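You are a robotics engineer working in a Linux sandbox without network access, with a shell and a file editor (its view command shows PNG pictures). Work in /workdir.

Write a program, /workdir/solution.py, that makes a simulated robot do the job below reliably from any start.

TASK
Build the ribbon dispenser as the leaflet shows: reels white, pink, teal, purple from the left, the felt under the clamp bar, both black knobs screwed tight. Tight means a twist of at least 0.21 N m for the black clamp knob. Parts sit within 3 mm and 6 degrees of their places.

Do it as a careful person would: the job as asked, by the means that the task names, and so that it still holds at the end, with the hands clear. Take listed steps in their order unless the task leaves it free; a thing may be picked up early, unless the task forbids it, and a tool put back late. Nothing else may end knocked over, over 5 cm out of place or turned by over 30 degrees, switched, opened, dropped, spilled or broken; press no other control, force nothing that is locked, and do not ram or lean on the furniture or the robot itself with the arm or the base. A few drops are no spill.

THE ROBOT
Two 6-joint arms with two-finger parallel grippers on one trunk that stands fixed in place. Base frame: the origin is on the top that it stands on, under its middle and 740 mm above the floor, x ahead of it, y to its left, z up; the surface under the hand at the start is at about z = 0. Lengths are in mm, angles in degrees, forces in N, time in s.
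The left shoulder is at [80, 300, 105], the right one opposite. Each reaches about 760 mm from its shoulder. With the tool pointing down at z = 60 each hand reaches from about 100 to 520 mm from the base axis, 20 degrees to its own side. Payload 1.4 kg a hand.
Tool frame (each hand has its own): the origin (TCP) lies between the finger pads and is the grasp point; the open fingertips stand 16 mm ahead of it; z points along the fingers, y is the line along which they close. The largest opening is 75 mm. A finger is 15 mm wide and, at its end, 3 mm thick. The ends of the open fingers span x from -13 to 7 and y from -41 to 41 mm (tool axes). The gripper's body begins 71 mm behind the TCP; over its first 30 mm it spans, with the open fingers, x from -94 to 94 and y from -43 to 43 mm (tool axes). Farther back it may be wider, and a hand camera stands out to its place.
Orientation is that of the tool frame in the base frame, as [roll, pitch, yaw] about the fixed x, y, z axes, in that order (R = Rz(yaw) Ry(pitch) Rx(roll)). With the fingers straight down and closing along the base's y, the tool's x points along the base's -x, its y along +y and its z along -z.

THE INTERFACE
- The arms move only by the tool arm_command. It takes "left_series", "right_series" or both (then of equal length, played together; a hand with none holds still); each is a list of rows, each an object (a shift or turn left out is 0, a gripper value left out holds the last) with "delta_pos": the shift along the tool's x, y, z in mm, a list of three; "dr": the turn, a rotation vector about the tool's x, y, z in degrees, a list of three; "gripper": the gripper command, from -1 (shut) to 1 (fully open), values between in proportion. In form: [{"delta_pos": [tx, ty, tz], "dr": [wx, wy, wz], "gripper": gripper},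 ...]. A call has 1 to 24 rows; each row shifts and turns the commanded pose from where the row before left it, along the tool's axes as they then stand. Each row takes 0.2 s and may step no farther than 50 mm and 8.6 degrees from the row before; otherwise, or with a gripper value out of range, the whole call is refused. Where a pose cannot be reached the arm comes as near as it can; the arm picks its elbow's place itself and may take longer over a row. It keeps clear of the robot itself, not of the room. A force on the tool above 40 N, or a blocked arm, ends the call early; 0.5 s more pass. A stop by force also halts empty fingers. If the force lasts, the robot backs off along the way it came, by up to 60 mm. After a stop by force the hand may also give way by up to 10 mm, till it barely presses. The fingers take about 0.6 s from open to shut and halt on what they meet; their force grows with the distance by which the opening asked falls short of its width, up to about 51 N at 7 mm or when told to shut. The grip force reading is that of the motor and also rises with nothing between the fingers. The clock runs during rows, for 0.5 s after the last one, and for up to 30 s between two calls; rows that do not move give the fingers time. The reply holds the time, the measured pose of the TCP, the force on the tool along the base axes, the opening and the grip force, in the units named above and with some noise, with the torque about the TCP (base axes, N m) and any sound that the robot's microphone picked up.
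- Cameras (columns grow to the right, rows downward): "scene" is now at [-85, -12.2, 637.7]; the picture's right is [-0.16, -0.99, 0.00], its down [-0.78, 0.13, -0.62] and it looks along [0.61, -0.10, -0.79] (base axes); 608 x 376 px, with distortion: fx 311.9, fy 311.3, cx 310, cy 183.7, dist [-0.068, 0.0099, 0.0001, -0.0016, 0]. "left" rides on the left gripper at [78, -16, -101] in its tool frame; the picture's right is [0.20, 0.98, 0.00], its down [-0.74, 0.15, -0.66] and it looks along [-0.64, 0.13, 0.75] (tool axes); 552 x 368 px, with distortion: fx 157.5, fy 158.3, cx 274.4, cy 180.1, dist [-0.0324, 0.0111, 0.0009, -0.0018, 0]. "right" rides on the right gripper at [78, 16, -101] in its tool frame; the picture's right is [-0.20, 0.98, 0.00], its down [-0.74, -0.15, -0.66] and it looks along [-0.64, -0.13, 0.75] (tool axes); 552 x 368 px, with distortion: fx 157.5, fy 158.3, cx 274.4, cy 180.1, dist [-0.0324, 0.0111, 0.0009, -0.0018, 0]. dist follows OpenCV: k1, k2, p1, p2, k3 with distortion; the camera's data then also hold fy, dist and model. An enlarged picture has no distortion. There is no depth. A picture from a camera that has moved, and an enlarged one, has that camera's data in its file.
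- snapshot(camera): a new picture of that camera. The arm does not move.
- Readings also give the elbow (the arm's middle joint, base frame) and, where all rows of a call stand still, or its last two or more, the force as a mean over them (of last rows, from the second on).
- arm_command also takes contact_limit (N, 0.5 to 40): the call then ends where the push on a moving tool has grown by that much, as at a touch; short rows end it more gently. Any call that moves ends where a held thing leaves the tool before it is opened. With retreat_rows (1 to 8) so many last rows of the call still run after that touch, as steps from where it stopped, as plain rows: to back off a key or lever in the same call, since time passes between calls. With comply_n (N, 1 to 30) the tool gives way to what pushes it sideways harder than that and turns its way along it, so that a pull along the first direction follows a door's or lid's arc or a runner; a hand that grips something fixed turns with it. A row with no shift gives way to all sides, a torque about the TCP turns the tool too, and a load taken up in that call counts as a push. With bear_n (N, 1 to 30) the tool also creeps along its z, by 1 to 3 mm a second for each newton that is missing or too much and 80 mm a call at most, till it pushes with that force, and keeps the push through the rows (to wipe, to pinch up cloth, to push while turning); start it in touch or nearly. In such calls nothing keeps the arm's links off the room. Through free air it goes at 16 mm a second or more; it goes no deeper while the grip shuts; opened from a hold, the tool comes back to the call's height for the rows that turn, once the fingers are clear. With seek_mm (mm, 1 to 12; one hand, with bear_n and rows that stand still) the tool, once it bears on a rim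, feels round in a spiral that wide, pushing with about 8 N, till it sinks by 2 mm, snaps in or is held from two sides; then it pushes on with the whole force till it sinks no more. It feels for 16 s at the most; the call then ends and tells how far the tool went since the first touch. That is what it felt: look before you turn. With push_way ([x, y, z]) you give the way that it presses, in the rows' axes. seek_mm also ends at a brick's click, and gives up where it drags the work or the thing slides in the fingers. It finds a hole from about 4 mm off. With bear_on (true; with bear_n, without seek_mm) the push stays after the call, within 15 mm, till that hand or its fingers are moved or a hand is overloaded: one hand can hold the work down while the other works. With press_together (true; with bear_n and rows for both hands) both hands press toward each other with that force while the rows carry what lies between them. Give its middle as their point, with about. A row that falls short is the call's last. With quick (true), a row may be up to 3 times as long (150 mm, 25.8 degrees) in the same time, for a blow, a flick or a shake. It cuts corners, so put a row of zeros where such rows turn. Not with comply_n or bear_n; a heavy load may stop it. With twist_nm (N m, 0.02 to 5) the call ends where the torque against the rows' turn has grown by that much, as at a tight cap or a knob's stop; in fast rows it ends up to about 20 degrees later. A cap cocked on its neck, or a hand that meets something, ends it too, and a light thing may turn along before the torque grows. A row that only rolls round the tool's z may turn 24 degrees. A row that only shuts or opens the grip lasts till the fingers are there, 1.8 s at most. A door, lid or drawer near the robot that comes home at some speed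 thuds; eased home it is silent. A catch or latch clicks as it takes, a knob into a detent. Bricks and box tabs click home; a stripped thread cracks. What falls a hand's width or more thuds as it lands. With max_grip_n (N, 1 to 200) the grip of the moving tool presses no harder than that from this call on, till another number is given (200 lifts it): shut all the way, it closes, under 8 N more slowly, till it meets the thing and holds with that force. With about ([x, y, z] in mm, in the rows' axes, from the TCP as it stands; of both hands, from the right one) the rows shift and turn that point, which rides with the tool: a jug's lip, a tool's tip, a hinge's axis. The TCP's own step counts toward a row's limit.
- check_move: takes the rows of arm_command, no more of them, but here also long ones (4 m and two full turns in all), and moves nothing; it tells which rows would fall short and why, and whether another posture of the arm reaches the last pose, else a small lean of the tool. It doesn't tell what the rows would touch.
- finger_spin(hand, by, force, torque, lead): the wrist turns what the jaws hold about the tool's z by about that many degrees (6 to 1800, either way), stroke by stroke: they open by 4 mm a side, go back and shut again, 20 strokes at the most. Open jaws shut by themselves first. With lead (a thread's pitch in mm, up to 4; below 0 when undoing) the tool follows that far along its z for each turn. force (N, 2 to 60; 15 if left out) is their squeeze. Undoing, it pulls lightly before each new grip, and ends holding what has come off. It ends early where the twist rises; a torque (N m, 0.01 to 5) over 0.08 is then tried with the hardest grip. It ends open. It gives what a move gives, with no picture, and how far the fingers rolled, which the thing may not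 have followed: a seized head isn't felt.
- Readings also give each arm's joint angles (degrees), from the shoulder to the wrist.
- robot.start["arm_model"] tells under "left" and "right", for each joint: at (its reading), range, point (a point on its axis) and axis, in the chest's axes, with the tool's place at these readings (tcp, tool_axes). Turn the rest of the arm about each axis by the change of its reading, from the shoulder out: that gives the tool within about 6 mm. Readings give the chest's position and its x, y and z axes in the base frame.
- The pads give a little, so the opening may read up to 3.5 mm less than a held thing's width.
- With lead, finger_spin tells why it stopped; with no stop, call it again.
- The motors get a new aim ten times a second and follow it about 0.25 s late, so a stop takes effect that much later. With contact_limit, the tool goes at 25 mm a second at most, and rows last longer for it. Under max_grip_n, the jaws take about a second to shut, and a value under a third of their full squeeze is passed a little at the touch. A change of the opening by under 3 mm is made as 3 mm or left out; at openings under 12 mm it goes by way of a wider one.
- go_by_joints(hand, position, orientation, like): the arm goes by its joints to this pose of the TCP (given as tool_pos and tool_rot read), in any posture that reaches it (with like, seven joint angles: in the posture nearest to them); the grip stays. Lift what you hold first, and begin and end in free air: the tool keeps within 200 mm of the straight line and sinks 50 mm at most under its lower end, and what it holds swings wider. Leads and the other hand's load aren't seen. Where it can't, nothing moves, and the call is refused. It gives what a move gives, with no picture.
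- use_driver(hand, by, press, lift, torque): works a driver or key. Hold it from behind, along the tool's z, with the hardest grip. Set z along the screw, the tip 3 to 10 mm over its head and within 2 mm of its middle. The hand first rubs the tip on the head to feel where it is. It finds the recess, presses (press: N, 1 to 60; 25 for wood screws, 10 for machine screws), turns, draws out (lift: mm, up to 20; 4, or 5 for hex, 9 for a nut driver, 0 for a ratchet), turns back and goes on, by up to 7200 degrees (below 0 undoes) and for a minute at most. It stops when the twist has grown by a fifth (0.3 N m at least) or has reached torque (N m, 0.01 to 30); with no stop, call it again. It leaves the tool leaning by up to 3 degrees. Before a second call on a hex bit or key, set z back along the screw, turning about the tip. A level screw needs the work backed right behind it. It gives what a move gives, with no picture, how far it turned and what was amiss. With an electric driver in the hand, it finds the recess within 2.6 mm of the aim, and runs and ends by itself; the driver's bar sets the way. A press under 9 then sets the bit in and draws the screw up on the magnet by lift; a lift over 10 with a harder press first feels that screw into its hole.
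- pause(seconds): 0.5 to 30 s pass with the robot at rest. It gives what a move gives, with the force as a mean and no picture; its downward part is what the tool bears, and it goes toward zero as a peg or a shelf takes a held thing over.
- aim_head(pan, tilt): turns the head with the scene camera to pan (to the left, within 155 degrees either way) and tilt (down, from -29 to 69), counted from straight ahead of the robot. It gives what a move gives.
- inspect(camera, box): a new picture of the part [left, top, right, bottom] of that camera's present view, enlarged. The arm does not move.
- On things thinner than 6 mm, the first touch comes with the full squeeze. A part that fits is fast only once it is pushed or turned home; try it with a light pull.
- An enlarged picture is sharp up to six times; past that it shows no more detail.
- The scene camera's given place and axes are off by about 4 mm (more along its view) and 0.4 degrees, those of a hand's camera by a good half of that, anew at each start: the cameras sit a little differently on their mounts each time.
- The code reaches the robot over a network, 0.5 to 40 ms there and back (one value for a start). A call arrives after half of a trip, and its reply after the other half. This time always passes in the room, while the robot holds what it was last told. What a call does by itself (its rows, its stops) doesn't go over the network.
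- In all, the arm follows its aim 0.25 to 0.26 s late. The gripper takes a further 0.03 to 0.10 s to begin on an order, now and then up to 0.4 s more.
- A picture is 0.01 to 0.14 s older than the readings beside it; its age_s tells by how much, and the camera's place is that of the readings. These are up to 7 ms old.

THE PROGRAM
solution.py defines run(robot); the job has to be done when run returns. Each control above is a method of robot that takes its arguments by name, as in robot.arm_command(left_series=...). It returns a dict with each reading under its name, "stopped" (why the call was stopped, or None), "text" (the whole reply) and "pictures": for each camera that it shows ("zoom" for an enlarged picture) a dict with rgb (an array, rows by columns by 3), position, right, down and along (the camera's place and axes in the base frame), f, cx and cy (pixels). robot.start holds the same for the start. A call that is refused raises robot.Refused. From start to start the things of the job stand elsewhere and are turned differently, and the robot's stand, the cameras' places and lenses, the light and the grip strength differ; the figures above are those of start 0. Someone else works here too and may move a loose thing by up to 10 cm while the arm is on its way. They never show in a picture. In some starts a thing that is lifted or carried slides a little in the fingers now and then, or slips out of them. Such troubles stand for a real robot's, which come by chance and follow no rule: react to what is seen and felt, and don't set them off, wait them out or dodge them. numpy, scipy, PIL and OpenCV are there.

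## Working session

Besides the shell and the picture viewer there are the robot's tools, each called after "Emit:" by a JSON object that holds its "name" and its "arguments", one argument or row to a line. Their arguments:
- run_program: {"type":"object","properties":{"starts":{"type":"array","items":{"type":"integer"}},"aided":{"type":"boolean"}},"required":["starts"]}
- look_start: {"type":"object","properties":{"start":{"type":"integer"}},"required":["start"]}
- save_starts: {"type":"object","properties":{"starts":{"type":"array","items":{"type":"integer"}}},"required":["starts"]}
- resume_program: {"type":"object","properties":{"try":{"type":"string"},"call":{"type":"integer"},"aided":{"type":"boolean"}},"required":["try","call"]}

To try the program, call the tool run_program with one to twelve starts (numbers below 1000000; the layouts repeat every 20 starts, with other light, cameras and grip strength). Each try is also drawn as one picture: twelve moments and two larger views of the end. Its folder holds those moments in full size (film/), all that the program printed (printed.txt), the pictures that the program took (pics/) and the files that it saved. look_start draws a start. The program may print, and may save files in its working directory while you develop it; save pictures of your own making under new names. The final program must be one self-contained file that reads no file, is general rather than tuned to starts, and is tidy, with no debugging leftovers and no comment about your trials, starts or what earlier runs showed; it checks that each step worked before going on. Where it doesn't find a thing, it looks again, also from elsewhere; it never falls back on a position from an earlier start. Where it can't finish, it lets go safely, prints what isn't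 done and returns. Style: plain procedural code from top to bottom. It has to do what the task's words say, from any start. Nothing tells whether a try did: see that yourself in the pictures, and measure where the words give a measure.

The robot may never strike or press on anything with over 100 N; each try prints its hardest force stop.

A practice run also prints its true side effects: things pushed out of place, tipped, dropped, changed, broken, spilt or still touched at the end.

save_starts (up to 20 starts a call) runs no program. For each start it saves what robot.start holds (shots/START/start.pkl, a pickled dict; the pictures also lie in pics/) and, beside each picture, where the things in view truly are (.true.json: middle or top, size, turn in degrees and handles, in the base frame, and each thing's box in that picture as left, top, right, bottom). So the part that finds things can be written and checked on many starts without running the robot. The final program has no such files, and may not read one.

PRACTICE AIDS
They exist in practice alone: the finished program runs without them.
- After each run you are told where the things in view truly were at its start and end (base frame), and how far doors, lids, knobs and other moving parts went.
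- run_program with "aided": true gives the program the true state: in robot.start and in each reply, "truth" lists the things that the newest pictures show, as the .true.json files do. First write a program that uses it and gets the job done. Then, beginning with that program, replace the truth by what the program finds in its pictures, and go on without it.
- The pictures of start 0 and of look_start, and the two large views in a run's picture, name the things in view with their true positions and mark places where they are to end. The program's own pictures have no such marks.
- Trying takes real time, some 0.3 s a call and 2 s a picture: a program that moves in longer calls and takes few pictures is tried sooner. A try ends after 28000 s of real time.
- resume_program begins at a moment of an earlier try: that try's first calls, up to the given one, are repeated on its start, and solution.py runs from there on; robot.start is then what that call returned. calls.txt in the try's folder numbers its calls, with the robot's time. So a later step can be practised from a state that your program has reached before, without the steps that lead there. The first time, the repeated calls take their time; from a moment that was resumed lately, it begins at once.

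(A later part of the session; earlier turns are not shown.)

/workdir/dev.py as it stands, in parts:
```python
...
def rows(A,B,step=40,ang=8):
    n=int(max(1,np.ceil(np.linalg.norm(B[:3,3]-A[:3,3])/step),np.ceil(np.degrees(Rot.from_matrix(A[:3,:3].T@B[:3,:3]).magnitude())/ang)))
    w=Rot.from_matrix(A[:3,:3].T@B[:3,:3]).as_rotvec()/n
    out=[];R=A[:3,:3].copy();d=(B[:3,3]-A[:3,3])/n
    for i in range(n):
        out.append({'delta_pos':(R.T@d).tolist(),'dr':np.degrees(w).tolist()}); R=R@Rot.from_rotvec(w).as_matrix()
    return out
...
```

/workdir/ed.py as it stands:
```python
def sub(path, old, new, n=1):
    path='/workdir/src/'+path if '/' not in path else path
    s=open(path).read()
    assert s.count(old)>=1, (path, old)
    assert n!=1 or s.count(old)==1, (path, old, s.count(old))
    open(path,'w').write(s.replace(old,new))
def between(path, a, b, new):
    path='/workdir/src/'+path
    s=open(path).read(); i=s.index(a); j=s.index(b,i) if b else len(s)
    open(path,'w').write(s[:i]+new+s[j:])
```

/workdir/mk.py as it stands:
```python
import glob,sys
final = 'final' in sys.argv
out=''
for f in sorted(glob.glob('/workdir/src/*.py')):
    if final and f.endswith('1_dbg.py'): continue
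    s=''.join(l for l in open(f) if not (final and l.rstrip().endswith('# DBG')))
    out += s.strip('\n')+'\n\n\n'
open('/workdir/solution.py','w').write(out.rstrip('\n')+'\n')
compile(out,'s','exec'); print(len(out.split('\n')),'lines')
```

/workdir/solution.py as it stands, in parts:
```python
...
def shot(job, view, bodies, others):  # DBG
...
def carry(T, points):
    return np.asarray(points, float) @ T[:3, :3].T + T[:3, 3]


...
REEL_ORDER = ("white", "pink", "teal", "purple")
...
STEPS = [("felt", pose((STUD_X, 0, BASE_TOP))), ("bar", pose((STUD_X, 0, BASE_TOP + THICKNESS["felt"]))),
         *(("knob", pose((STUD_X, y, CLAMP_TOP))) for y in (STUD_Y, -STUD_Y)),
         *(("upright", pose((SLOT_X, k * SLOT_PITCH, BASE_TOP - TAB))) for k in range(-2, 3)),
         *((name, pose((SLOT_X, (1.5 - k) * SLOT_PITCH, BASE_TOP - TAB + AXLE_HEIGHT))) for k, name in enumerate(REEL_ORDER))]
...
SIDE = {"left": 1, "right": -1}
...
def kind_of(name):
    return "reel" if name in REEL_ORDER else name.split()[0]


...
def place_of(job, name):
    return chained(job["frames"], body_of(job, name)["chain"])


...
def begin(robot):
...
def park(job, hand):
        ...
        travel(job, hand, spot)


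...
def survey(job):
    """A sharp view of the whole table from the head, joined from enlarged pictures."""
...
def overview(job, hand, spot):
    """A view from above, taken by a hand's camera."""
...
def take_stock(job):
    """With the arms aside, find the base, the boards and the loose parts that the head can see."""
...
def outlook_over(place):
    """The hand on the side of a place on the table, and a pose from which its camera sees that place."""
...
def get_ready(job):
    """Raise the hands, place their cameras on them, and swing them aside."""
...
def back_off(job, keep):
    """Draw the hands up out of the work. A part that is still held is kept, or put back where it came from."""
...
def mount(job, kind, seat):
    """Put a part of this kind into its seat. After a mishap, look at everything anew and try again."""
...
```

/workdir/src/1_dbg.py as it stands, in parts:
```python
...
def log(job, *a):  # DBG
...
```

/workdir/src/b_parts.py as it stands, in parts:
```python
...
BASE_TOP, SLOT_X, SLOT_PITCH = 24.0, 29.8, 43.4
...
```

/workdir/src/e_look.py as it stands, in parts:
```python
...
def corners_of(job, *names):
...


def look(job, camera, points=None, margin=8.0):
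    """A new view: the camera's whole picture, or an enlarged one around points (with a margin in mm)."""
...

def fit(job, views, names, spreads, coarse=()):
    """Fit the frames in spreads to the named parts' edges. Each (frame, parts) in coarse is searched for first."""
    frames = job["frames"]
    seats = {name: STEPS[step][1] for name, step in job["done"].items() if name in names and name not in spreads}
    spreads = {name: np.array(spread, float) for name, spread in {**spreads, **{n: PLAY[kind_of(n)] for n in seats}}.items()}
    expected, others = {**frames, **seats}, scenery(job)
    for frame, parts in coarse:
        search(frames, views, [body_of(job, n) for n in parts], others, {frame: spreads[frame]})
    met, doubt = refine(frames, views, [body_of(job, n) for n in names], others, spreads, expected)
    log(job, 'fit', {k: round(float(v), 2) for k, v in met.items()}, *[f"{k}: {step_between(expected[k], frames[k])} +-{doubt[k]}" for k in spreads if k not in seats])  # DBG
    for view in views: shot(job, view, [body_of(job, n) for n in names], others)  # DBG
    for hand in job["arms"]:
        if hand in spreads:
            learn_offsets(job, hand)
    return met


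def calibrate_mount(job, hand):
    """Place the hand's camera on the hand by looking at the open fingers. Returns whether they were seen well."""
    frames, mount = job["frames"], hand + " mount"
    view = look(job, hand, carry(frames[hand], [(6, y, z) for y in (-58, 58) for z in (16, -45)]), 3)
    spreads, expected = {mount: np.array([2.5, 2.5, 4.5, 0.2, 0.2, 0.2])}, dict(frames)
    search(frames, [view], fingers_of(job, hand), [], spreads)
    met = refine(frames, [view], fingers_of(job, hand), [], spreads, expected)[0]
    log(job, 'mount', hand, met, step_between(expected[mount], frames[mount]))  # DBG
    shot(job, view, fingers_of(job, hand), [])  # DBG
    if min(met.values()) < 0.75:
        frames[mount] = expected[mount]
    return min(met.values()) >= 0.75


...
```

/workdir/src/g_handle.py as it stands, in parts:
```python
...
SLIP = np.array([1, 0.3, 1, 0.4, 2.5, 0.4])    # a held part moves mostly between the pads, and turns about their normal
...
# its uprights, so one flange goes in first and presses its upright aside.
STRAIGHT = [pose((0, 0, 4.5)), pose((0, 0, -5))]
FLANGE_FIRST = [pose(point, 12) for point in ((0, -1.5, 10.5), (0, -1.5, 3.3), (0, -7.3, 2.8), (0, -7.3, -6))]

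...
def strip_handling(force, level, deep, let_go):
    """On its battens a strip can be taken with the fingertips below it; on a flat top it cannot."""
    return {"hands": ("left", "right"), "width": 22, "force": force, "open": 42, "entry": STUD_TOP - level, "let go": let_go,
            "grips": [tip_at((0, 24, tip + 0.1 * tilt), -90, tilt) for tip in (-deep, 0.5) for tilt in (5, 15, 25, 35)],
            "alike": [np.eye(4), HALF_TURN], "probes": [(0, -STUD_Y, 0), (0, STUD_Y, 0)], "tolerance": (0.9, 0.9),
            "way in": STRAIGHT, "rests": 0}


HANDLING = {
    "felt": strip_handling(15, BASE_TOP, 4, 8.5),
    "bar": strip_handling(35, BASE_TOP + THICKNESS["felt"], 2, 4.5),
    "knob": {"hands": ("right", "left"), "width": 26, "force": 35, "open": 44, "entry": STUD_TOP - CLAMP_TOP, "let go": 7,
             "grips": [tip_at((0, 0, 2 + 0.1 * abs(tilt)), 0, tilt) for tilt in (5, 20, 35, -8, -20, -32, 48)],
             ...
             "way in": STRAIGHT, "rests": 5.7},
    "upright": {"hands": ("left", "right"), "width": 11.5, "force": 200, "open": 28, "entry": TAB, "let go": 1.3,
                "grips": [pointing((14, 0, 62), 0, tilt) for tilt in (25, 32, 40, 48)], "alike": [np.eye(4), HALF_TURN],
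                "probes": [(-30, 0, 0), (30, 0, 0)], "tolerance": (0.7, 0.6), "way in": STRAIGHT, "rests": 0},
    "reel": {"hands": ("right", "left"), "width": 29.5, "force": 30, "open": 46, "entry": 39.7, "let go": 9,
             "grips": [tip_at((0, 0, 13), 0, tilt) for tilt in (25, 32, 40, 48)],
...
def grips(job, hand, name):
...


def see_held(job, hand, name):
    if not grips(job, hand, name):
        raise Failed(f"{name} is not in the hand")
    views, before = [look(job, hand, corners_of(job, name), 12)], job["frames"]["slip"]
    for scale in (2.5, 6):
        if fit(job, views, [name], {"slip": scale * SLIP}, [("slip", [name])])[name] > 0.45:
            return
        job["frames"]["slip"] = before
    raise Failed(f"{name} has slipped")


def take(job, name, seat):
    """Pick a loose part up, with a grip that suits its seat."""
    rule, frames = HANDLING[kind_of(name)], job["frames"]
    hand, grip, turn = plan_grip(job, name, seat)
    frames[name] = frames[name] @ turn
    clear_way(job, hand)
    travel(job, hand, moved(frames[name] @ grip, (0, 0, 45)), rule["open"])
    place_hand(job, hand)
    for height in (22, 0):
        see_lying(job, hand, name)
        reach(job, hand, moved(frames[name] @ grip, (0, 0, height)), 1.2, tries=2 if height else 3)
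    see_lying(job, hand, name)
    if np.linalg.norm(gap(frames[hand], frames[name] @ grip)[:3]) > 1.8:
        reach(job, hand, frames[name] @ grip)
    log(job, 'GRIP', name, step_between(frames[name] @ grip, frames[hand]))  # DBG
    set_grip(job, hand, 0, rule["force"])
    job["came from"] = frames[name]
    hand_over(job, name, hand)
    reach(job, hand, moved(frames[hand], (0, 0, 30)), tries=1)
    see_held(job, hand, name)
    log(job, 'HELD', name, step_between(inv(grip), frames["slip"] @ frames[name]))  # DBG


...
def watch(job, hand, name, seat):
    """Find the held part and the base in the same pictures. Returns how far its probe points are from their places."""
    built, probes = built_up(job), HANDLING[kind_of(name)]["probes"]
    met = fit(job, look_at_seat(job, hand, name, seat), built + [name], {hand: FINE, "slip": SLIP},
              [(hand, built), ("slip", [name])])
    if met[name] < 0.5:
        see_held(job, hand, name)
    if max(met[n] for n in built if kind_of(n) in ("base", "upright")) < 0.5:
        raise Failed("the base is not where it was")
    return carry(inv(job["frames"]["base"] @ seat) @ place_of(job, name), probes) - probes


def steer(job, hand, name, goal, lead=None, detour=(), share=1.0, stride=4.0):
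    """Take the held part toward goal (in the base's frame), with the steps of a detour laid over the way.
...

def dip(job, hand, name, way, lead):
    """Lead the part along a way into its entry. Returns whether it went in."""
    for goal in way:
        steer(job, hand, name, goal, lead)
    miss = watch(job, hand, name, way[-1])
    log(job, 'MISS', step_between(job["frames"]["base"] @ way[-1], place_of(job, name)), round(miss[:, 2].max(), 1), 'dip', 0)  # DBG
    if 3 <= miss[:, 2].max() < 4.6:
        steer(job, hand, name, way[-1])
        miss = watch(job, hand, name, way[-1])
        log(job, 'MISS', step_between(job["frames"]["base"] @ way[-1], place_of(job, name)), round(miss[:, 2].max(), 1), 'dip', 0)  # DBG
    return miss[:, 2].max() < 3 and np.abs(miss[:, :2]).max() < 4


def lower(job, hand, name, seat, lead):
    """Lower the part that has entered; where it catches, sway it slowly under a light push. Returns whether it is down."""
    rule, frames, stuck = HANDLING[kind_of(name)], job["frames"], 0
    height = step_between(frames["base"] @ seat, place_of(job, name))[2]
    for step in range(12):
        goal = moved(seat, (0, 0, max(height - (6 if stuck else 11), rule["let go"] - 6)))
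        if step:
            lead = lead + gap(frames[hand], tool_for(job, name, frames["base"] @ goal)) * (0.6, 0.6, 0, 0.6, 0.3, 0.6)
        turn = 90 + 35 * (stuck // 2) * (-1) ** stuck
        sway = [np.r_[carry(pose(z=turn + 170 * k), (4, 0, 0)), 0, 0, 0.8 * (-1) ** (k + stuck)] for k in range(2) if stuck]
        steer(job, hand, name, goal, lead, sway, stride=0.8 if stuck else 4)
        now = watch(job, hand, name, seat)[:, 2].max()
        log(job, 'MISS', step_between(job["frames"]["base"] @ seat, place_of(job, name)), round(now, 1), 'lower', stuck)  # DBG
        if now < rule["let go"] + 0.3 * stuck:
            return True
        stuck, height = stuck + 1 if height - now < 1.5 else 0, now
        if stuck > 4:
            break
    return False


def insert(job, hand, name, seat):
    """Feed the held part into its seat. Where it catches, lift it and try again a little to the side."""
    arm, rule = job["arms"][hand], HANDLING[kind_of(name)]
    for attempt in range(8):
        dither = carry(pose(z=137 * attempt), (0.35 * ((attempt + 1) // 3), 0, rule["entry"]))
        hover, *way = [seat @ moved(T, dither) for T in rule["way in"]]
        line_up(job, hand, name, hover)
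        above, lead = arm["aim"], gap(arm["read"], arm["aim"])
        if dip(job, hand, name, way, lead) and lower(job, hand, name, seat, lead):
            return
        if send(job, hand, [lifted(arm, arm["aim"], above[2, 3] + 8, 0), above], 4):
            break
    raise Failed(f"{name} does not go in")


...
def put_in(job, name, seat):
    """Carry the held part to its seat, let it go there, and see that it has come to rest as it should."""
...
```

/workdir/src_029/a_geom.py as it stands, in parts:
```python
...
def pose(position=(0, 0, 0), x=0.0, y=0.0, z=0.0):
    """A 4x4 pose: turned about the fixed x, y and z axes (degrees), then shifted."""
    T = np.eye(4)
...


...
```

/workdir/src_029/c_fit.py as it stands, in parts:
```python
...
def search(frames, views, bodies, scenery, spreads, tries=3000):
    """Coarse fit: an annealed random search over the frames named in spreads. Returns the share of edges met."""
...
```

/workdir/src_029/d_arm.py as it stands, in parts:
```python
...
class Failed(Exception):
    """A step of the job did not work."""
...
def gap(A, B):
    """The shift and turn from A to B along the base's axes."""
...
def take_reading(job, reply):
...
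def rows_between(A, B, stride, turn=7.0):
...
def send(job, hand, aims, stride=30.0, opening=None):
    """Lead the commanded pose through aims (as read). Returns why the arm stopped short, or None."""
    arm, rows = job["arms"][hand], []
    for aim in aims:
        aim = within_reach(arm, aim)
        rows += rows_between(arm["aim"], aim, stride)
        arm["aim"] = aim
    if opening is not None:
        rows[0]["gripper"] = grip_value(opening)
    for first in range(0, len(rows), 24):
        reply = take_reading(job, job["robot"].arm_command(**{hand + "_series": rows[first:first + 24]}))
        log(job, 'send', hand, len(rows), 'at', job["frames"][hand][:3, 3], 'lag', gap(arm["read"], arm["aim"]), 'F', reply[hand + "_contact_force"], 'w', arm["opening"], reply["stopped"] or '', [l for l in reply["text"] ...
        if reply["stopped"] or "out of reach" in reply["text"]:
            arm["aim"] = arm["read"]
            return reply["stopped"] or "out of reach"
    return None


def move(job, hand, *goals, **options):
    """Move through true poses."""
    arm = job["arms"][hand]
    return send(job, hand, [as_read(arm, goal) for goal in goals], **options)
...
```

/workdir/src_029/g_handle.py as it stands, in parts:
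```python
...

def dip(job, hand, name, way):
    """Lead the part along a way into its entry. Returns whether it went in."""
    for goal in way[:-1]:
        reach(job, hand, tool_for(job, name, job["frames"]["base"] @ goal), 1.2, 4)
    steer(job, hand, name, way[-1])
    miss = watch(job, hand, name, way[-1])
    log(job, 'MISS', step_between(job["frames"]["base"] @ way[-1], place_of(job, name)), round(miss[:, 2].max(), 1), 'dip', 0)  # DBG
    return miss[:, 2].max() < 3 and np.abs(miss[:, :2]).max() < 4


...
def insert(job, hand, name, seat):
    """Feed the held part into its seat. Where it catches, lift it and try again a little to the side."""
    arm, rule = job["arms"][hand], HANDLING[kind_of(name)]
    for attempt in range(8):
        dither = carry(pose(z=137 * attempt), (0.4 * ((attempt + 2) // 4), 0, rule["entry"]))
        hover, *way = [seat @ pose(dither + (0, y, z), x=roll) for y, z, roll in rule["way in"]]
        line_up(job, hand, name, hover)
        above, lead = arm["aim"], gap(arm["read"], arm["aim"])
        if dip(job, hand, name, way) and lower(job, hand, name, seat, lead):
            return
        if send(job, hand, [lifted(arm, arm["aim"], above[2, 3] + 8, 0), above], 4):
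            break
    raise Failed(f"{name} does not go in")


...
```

```bash
cd /workdir && python3 - <<'E'
import re,glob,numpy as np,collections
L=[]
for f in glob.glob('runs/03[03]_*/log.txt')+glob.glob('runs/02[569]_*/log.txt'):
    for l in open(f):
        m=re.search(r'send .* lag \[([^\]]*)\]',l)
        if m and '033_start67' not in f and 'stopp' not in l and 'out of reach' not in l:
            n=int(l.split()[3]); v=np.array(m.group(1).split(),float)
            if n<=24: L.append((round(np.linalg.norm(v[:3]),1),f[5:16],l[:120]))
print(np.percentile([x[0] for x in L],[50,90,99,99.9,100]))
for x in sorted(L)[-60::4]: print(x)
E
cp -r src src_033
cat > /tmp/e.py <<'E'
import sys; sys.path.insert(0,'/workdir')
from ed import *
between('e_look.py','def fit(job','def calibrate_mount',open('/workdir/src/e_look.py').read().split('def fit(job')[1].split('def calibrate_mount')[0].join(['def fit(job','']))
between('g_handle.py','def see_held','def take(','''def see_held(job, hand, name):
    """Find the part in the hand. If it is not where it was, it may have slid down and swung between the pads."""
    if not grips(job, hand, name):
        raise Failed(f"{name} is not in the hand")
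    frames, views, trials = job["frames"], [look(job, hand, corners_of(job, name), 15)], []
    down, before = -frames[hand][2, :3] * (1, 0, 1), frames["slip"]
    for slide, swing in [(0, 0)] + [(slide, swing) for slide in (6, 18) for swing in (0, -15, 15, -30, 30)]:
        frames["slip"] = pose(slide * down, y=swing) @ before
        met = fit(job, views, [name], {"slip": (4 if slide else 2.5) * SLIP}, [("slip", [name])])[name]
        trials.append((met - 0.003 * slide, frames["slip"]))
        if met > 0.76 and not slide:
            break
    met, best = max(trials, key=lambda trial: trial[0])
    frames["slip"] = best if met > 0.5 else before
    if met <= 0.5:
        raise Failed(f"{name} has slipped")


''')
sub('g_handle.py','if met[name] < 0.5:\n        see_held','if met[name] < 0.66:\n        see_held')
sub('g_handle.py','''FLANGE_FIRST = [pose(point, 12) for point in ((0, -1.5, 10.5), (0, -1.5, 3.3), (0, -7.3, 2.8), (0, -7.3, -6))]''',
'''FLANGE_FIRST = [[pose((0, side * y, z), -12 * side) for y, z in ((0, 10.5), (0, 3.3), (6.5, 2.8), (6.5, 2.8), (6.5, -6))]
                for side in (-1, 1)]''')
sub('g_handle.py','STRAIGHT = [pose((0, 0, 4.5)), pose((0, 0, -5))]','STRAIGHT = [[pose((0, 0, 4.5)), pose((0, 0, -5))]]')
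sub('g_handle.py','"way in"','"ways in"',0)
sub('g_handle.py','for T in rule["ways in"]]','for T in rule["ways in"][attempt % len(rule["ways in"])]]')
sub('g_handle.py','rule["ways in"][0][2, 3]','rule["ways in"][0][0][2, 3]')
sub('g_handle.py','def dip(job, hand, name, way, lead):','def dip(job, hand, name, way):')
sub('g_handle.py','''    for goal in way:
        steer(job, hand, name, goal, lead)''','''    for goal in way:
        steer(job, hand, name, goal)''')
sub('g_handle.py','dip(job, hand, name, way, lead) and','dip(job, hand, name, way) and')
sub('g_handle.py','strip_handling(15, BASE_TOP, 4, 8.5)','strip_handling(15, BASE_TOP, 4, (2.5, 8.5))')
sub('g_handle.py','2, 4.5),','2, (-1.5, 4.5)),')
sub('g_handle.py','"let go": 7,','"let go": (1, 7),')
sub('g_handle.py','"let go": 1.3,','"let go": (-4.7, 1.3),')
sub('g_handle.py','"let go": 9,','"let go": (8, 12),')
sub('g_handle.py','rule["let go"] - 6)','rule["let go"][0])')
sub('g_handle.py','now < rule["let go"] +','now < rule["let go"][1] +')
sub('d_arm.py','''            return reply["stopped"] or "out of reach"
    return None
''','''            return reply["stopped"] or "out of reach"
    if np.linalg.norm(gap(arm["read"], arm["aim"])[:3]) > 22:
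        rows, arm["aim"] = rows_between(arm["aim"], arm["read"], 40), arm["read"]
        take_reading(job, job["robot"].arm_command(**{hand + "_series": rows}))
        return "held back"
    return None
''')
E
python3 /tmp/e.py; grep -n "FLANGE_FIRST" src/g_handle.py; cat exp.py | head -40; cat exp_felt.py
```

```text
[  3.7      7.9     11.6     60.7216 110.3   ]
(np.float64(12.9), '030_start63', '1078.2 send left 2 at [353.09 144.04  76.43] lag [  4.17   5.49 -10.86   0.83  -0.04   0.56] F [0.1, -0.4, 9.1] w 11.3  ')
(np.float64(13.0), '030_start65', ' 790.6 send left 2 at [401.88 145.82  78.78] lag [  6.73  -2.55 -10.88   0.24  -0.07  -0.5 ] F [0.7, -1.0, 8.8] w 11.2  ')
(np.float64(13.4), '033_start66', ' 840.5 send right 2 at [334.62 -53.11 134.83] lag [  1.64  -7.28 -11.07  -2.46   1.02  -1.54] F [0.6, 1.3, 5.5] w 29.4  ')
(np.float64(13.9), '033_start69', '1437.5 send right 2 at [ 281.28 -454.38   64.3 ] lag [-12.02  -3.15  -6.19  -0.58   1.62  -2.18] F [-0.2, 0.3, 8.9] w 29')
(np.float64(14.4), '026_start53', ' 795.4 send left 4 at [391.52 319.07  94.67] lag [11.89 -4.81  6.58  0.15 -0.9  -1.52] F [-0.9, -0.4, -3.4] w 11.2  ["le')
(np.float64(14.8), '025_start32', ' 625.7 send left 4 at [401.13 374.39  91.95] lag [12.12 -4.73  7.14  0.45 -0.85 -1.76] F [-6.4, -2.1, -4.5] w 11.2  ["le')
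(np.float64(16.0), '025_start21', ' 578.9 send left 14 at [ 361.47 -152.94   85.18] lag [ -5.89  -2.64 -14.59   0.33   1.69  -1.43] F [1.2, -2.3, 5.7] w 11')
(np.float64(17.6), '025_start21', ' 586.2 send left 14 at [ 363.09 -151.08   85.57] lag [ -6.3   -3.77 -15.95   0.56   1.99  -1.17] F [-2.2, 4.9, 1.3] w 11')
(np.float64(18.9), '025_start21', ' 593.6 send left 14 at [ 364.09 -150.66   85.36] lag [ -6.29  -3.63 -17.43   0.48   2.19  -1.23] F [-3.1, 6.7, 1.9] w 11')
(np.float64(20.9), '025_start21', ' 604.6 send left 14 at [ 362.96 -151.6    84.84] lag [ -6.24  -3.46 -19.68   0.48   2.39  -1.28] F [-4.1, 9.3, 2.3] w 11')
(np.float64(29.2), '025_start30', ' 111.5 send left 14 at [253.17 -90.89  55.88] lag [ -5.65  12.86 -25.55   4.24   1.52   0.16] F [1.7, -1.3, 8.3] w 21.7 ')
(np.float64(38.4), '025_start30', ' 119.5 send left 15 at [253.97 -92.27  54.78] lag [ -9.31  18.48 -32.4    6.2    2.85   0.52] F [-4.8, 7.1, 5.5] w 21.7 ')
(np.float64(53.4), '030_start64', ' 816.9 send left 2 at [370.38 188.88  75.35] lag [-33.95  15.94 -38.06   4.36  10.43   0.1 ] F [-1.6, -3.0, 3.4] w 29.1 ')
(np.float64(68.2), '030_start64', ' 818.7 send left 2 at [368.94 191.16  72.69] lag [-47.7   19.66 -44.59   5.92  12.96   0.09] F [2.0, -0.9, 9.5] w 29.3  ')
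(np.float64(93.3), '025_start30', ' 153.5 send left 15 at [253.59 -94.72  50.95] lag [-28.41  63.26 -62.37  16.73   7.67   1.79] F [-0.6, -2.3, 11.6] w 21.')
11:FLANGE_FIRST = [[pose((0, side * y, z), -12 * side) for y, z in ((0, 10.5), (0, 3.3), (6.5, 2.8), (6.5, 2.8), (6.5, -6))]
41:             "probes": [(-9, 0, -24), (9, 0, -24)], "tolerance": (1.5, 1.2), "ways in": FLANGE_FIRST, "rests": 0}}
import sys; sys.path.insert(0,'/workdir')
from lib import *
def aided(job):
    T=job['robot'].snapshot(camera='scene')['truth']; F=job['frames']; H=job['holder']
    def put(n,c,z,yaw): F[n]=pose((c[0],c[1],z),z=yaw); H[n]=None
    k=u=0
    for t in T:
        n,c=t['name'],t['centre']
        if 'upright' in n and 'board' not in n: put(f'upright {u}',c,8,t['yaw']+90); u+=1
        if 'felt' in n: put('felt',c,16,t['yaw']+90)
        if 'bar' in n: put('bar',c,16,t['yaw']+90)
        if 'knob' in n: put(f'knob {k}',c,t['foot_top_z'][0],0); k+=1
        if n.endswith('reel'): put(n.split()[0],c,34,t['yaw'])
        if n=='board of uprights': put('rack',c,0,t['yaw']+90)
        if n=='board of reels': put('tray',c,0,t['yaw']+90)
        if n=='dispenser base': put('base',c,0,t['yaw']+90)
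    log(job,'AIDED',{n:F[n][:3,3].round().tolist() for n in H})
def truth(job,word,cam='scene'):
    r=job['robot'].snapshot(camera=cam)
    return [(t['name'][:12],np.round(t['centre'],1).tolist(),t.get('yaw'),t.get('foot_top_z')) for t in r['truth'] if word in t['name']]
def extra(r): return ' | '.join(l for l in r['text'].split('\n') if not l.startswith(('left_','right_','chest','head','t:','truth')))[:500]
from exp import *
import lib
def steer2(job, hand, name, goal, lead, detour, stride):
    arm, frames = job["arms"][hand], job["frames"]
    miss = gap(frames[hand], tool_for(job, name, frames["base"] @ goal))
    aim = bridged(arm["read"], miss + lead)
    whole = gap(arm["aim"], aim)
    way = [bridged(arm["aim"], whole * k / len(detour) + step) for k, step in enumerate(detour, 1)]
    send(job, hand, way + [aim], stride)
def lower2(job, hand, name, seat, lead, how):
    rule, stuck = HANDLING[kind_of(name)], 0
    height = step_between(job["frames"]["base"] @ seat, place_of(job, name))[2]; out=''
    for step in range(10):
        goal = moved(seat, (0, 0, max(height - (5 if stuck else 11 if 'small' not in how else 7), rule["let go"] - 6)))
        if 'int' in how:
            miss=gap(job['frames'][hand], tool_for(job,name,job['frames']['base']@moved(seat,(0,0,height))))
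            lead=lead+miss*(0.7,0.7,0,0.7,0.3,0.7)
        star=[]; stride=4
        if stuck and 'star' in how: star = [np.r_[carry(pose(z=160 * k + 50 * step), (7, 0, 0)), 0, 0, 0] for k in range(5)]
        if stuck and 'slow' in how: star=[np.r_[carry(pose(z=90+170*k+35*(stuck//2)*(-1)**stuck), (4, 0, 0)), 0, 0, 0.8*(-1)**(k+stuck)] for k in range(2)]; stride=0.8
        if stuck and 'hop' in how: star=[np.r_[0,0,9,0,0,0]]
        steer2(job, hand, name, goal, lead, star, stride)
        miss = watch(job, hand, name, seat)[:, 2]
        v=step_between(job["frames"]["base"] @ seat, place_of(job, name))
        out+=f" {miss[0]:.0f}/{miss[1]:.0f}({v[0]+v[5]*1.8:.1f},{v[1]:.1f})"+('*' if stuck else '')
        if miss.max() < rule["let go"] + 0.3 * stuck:
            return out+' OK'
        stuck, height = stuck + 1 if height - miss.mean() < 1.5 or (stuck and miss.max()>11) else 0, miss.mean()
        if stuck > 4: break
    return out+' STUCK'
def run(robot):
    job=begin(robot); get_ready(job); take_stock(job); frames=job['frames']
    name='felt'; seat=STEPS[0][1]; rule=HANDLING[name]
    take(job,name,seat); hand=job['holder'][name]; arm=job['arms'][hand]
    travel(job, hand, tool_for(job, name, moved(frames["base"] @ seat, (0, 0, 42))))
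    see_held(job, hand, name); place_hand(job, hand)
    for how in HOWS*2:
        hover,*way=[seat@moved(T,(0,0,rule['entry'])) for T in rule['way in']]
        for _ in range(3):
            line_up(job,hand,name,hover); above, lead = arm["aim"], gap(arm["read"], arm["aim"])
            ok=dip(job,hand,name,way,lead)
            if ok: log(job,'TRIAL',how,lower2(job,hand,name,seat,lead,how))
            send(job, hand, [lifted(arm, arm["aim"], above[2, 3] + 8, 0), above], 4)
            if ok: break
HOWS=['int star','int slow','int hop','slow']
```

```bash
cd /workdir && python3 - <<'E'
from ed import *
sub('g_handle.py','trials.append((met - 0.003 * slide, frames["slip"]))','trials.append((met - 0.08 * bool(slide), frames["slip"]))')
E
python3 mk.py && cp solution.py sol_034.py
cat > inject.py <<'E'
import numpy as np
class Dropper:
    """Practice only: lets go of the held thing somewhere on a long carry."""
    def __init__(self, robot, seed): self.robot=robot; self.armed=False; self.rng=np.random.default_rng(seed); self.last=robot.start; self.dropped=0
    def __getattr__(self, k): return getattr(self.robot, k)
    def arm_command(self, **kw):
        hand='left' if 'left_series' in kw else 'right'; rows=kw[hand+'_series']
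        far=sum(np.linalg.norm(r.get('delta_pos',[0,0,0])) for r in rows)
        w=self.last[hand+'_gripper_width']
        if self.armed and far>120 and self.last[hand+'_grasp_force']>8 and w>5:
            self.armed=False; self.dropped+=1
            steps=np.cumsum([np.linalg.norm(r['delta_pos'])+5 for r in rows]); k=int(np.searchsorted(steps,self.rng.uniform(0,steps[-1])))
            k=min(max(k,0),len(rows)-1); rows=[dict(r) for r in rows[:k+2]]; rows[k]['gripper']=(w+5)/37.5-1
            self.robot.arm_command(**{hand+'_series':rows})
            self.robot.arm_command(**{hand+'_series':[{'gripper':-1}]})
            self.last=dict(self.robot.pause(seconds=1)); self.last['stopped']='the held thing left the tool (injected)'
            return self.last
        self.last=self.robot.arm_command(**kw); return self.last
E
cat > exp_drop.py <<'E'
from exp import *
from inject import Dropper
import os,re
def record(job,name,tag):
    for hand in SIDE: park(job,hand)
    T=job['robot'].snapshot(camera='scene')['truth']
    view=survey(job); shot(job,view,[],[]); n=job['nshot']
    key={'felt':'felt','bar':'bar'}.get(name,name.split()[0])
    c=[t for t in T if key in t['name'] and 'board' not in t['name']]
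    known=[place_of(job,k)[:2,3] for k in job['holder'] if kind_of(k)==kind_of(name)]+job['gone'].get(key,[])
    c=sorted(c,key=lambda t:-min([np.linalg.norm(np.array(t['centre'][:2])-k) for k in known]+[999]))
    t=c[0] if c else None; m=None
    if t:
        job['gone'].setdefault(key,[]).append(np.array(t['centre'][:2]))
        try:
            v=overview(job,*outlook_over(np.array(t['centre'][:2]))); shot(job,v,[],[]); m=job['nshot']
        except job['mishaps'] as e: log(job,'no overview',e)
    log(job,'DROP',name,n,m,t and {k:t[k] for k in t if k in('centre','yaw','foot_top_z','size')})
    job['records'].append(dict(name=name,head=n,hand=m,truth=t,came=job['came from'])); pickle.dump(job['records'],open('drops.pkl','wb'))
def drop(job,kind,seat):
    name=min((n for n in job['holder'] if n.split()[0]==kind and job['holder'][n] is None),key=lambda n:np.linalg.norm(gap(job['frames']['base'],place_of(job,n))[:3]))
    try:
        take(job,name,seat); job['robot'].armed=True; put_in(job,name,seat)
    except job['mishaps'] as e: log(job,'MISHAP',e)
    job['robot'].armed=False
    del job['holder'][name]; job['done'].pop(name,None)
    back_off(job,True); record(job,name,'')
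def run(robot):
    seed=int(re.search(r'start(\d+)',os.getcwd()).group(1)); rng=np.random.default_rng(seed)
    job=begin(Dropper(robot,seed)); get_ready(job); take_stock(job); job['gone']={}; job['records']=[]
    ups=[4,5,6,7,8]
    for _ in range(rng.integers(0,4)):
        step=ups.pop(0); name=mount(job,'upright',STEPS[step][1]); job["done"][name], job["frames"][name] = step, STEPS[step][1]
    plan=[('upright',ups[0]),(REEL_ORDER[seed%4],9+seed%4),(('felt','bar')[seed%2],seed%2),('knob',2+seed%2),('upright',ups[1]),(REEL_ORDER[(seed+2)%4],9+(seed+2)%4)]
    for kind,step in plan:
        try: drop(job,kind,STEPS[step][1])
        except Exception as e: log(job,'ERROR',repr(e))
E
printf "import sys; sys.path.insert(0,'/workdir')\nfrom exp_drop import *\n" > solution.py
```

```text
1598 lines
```

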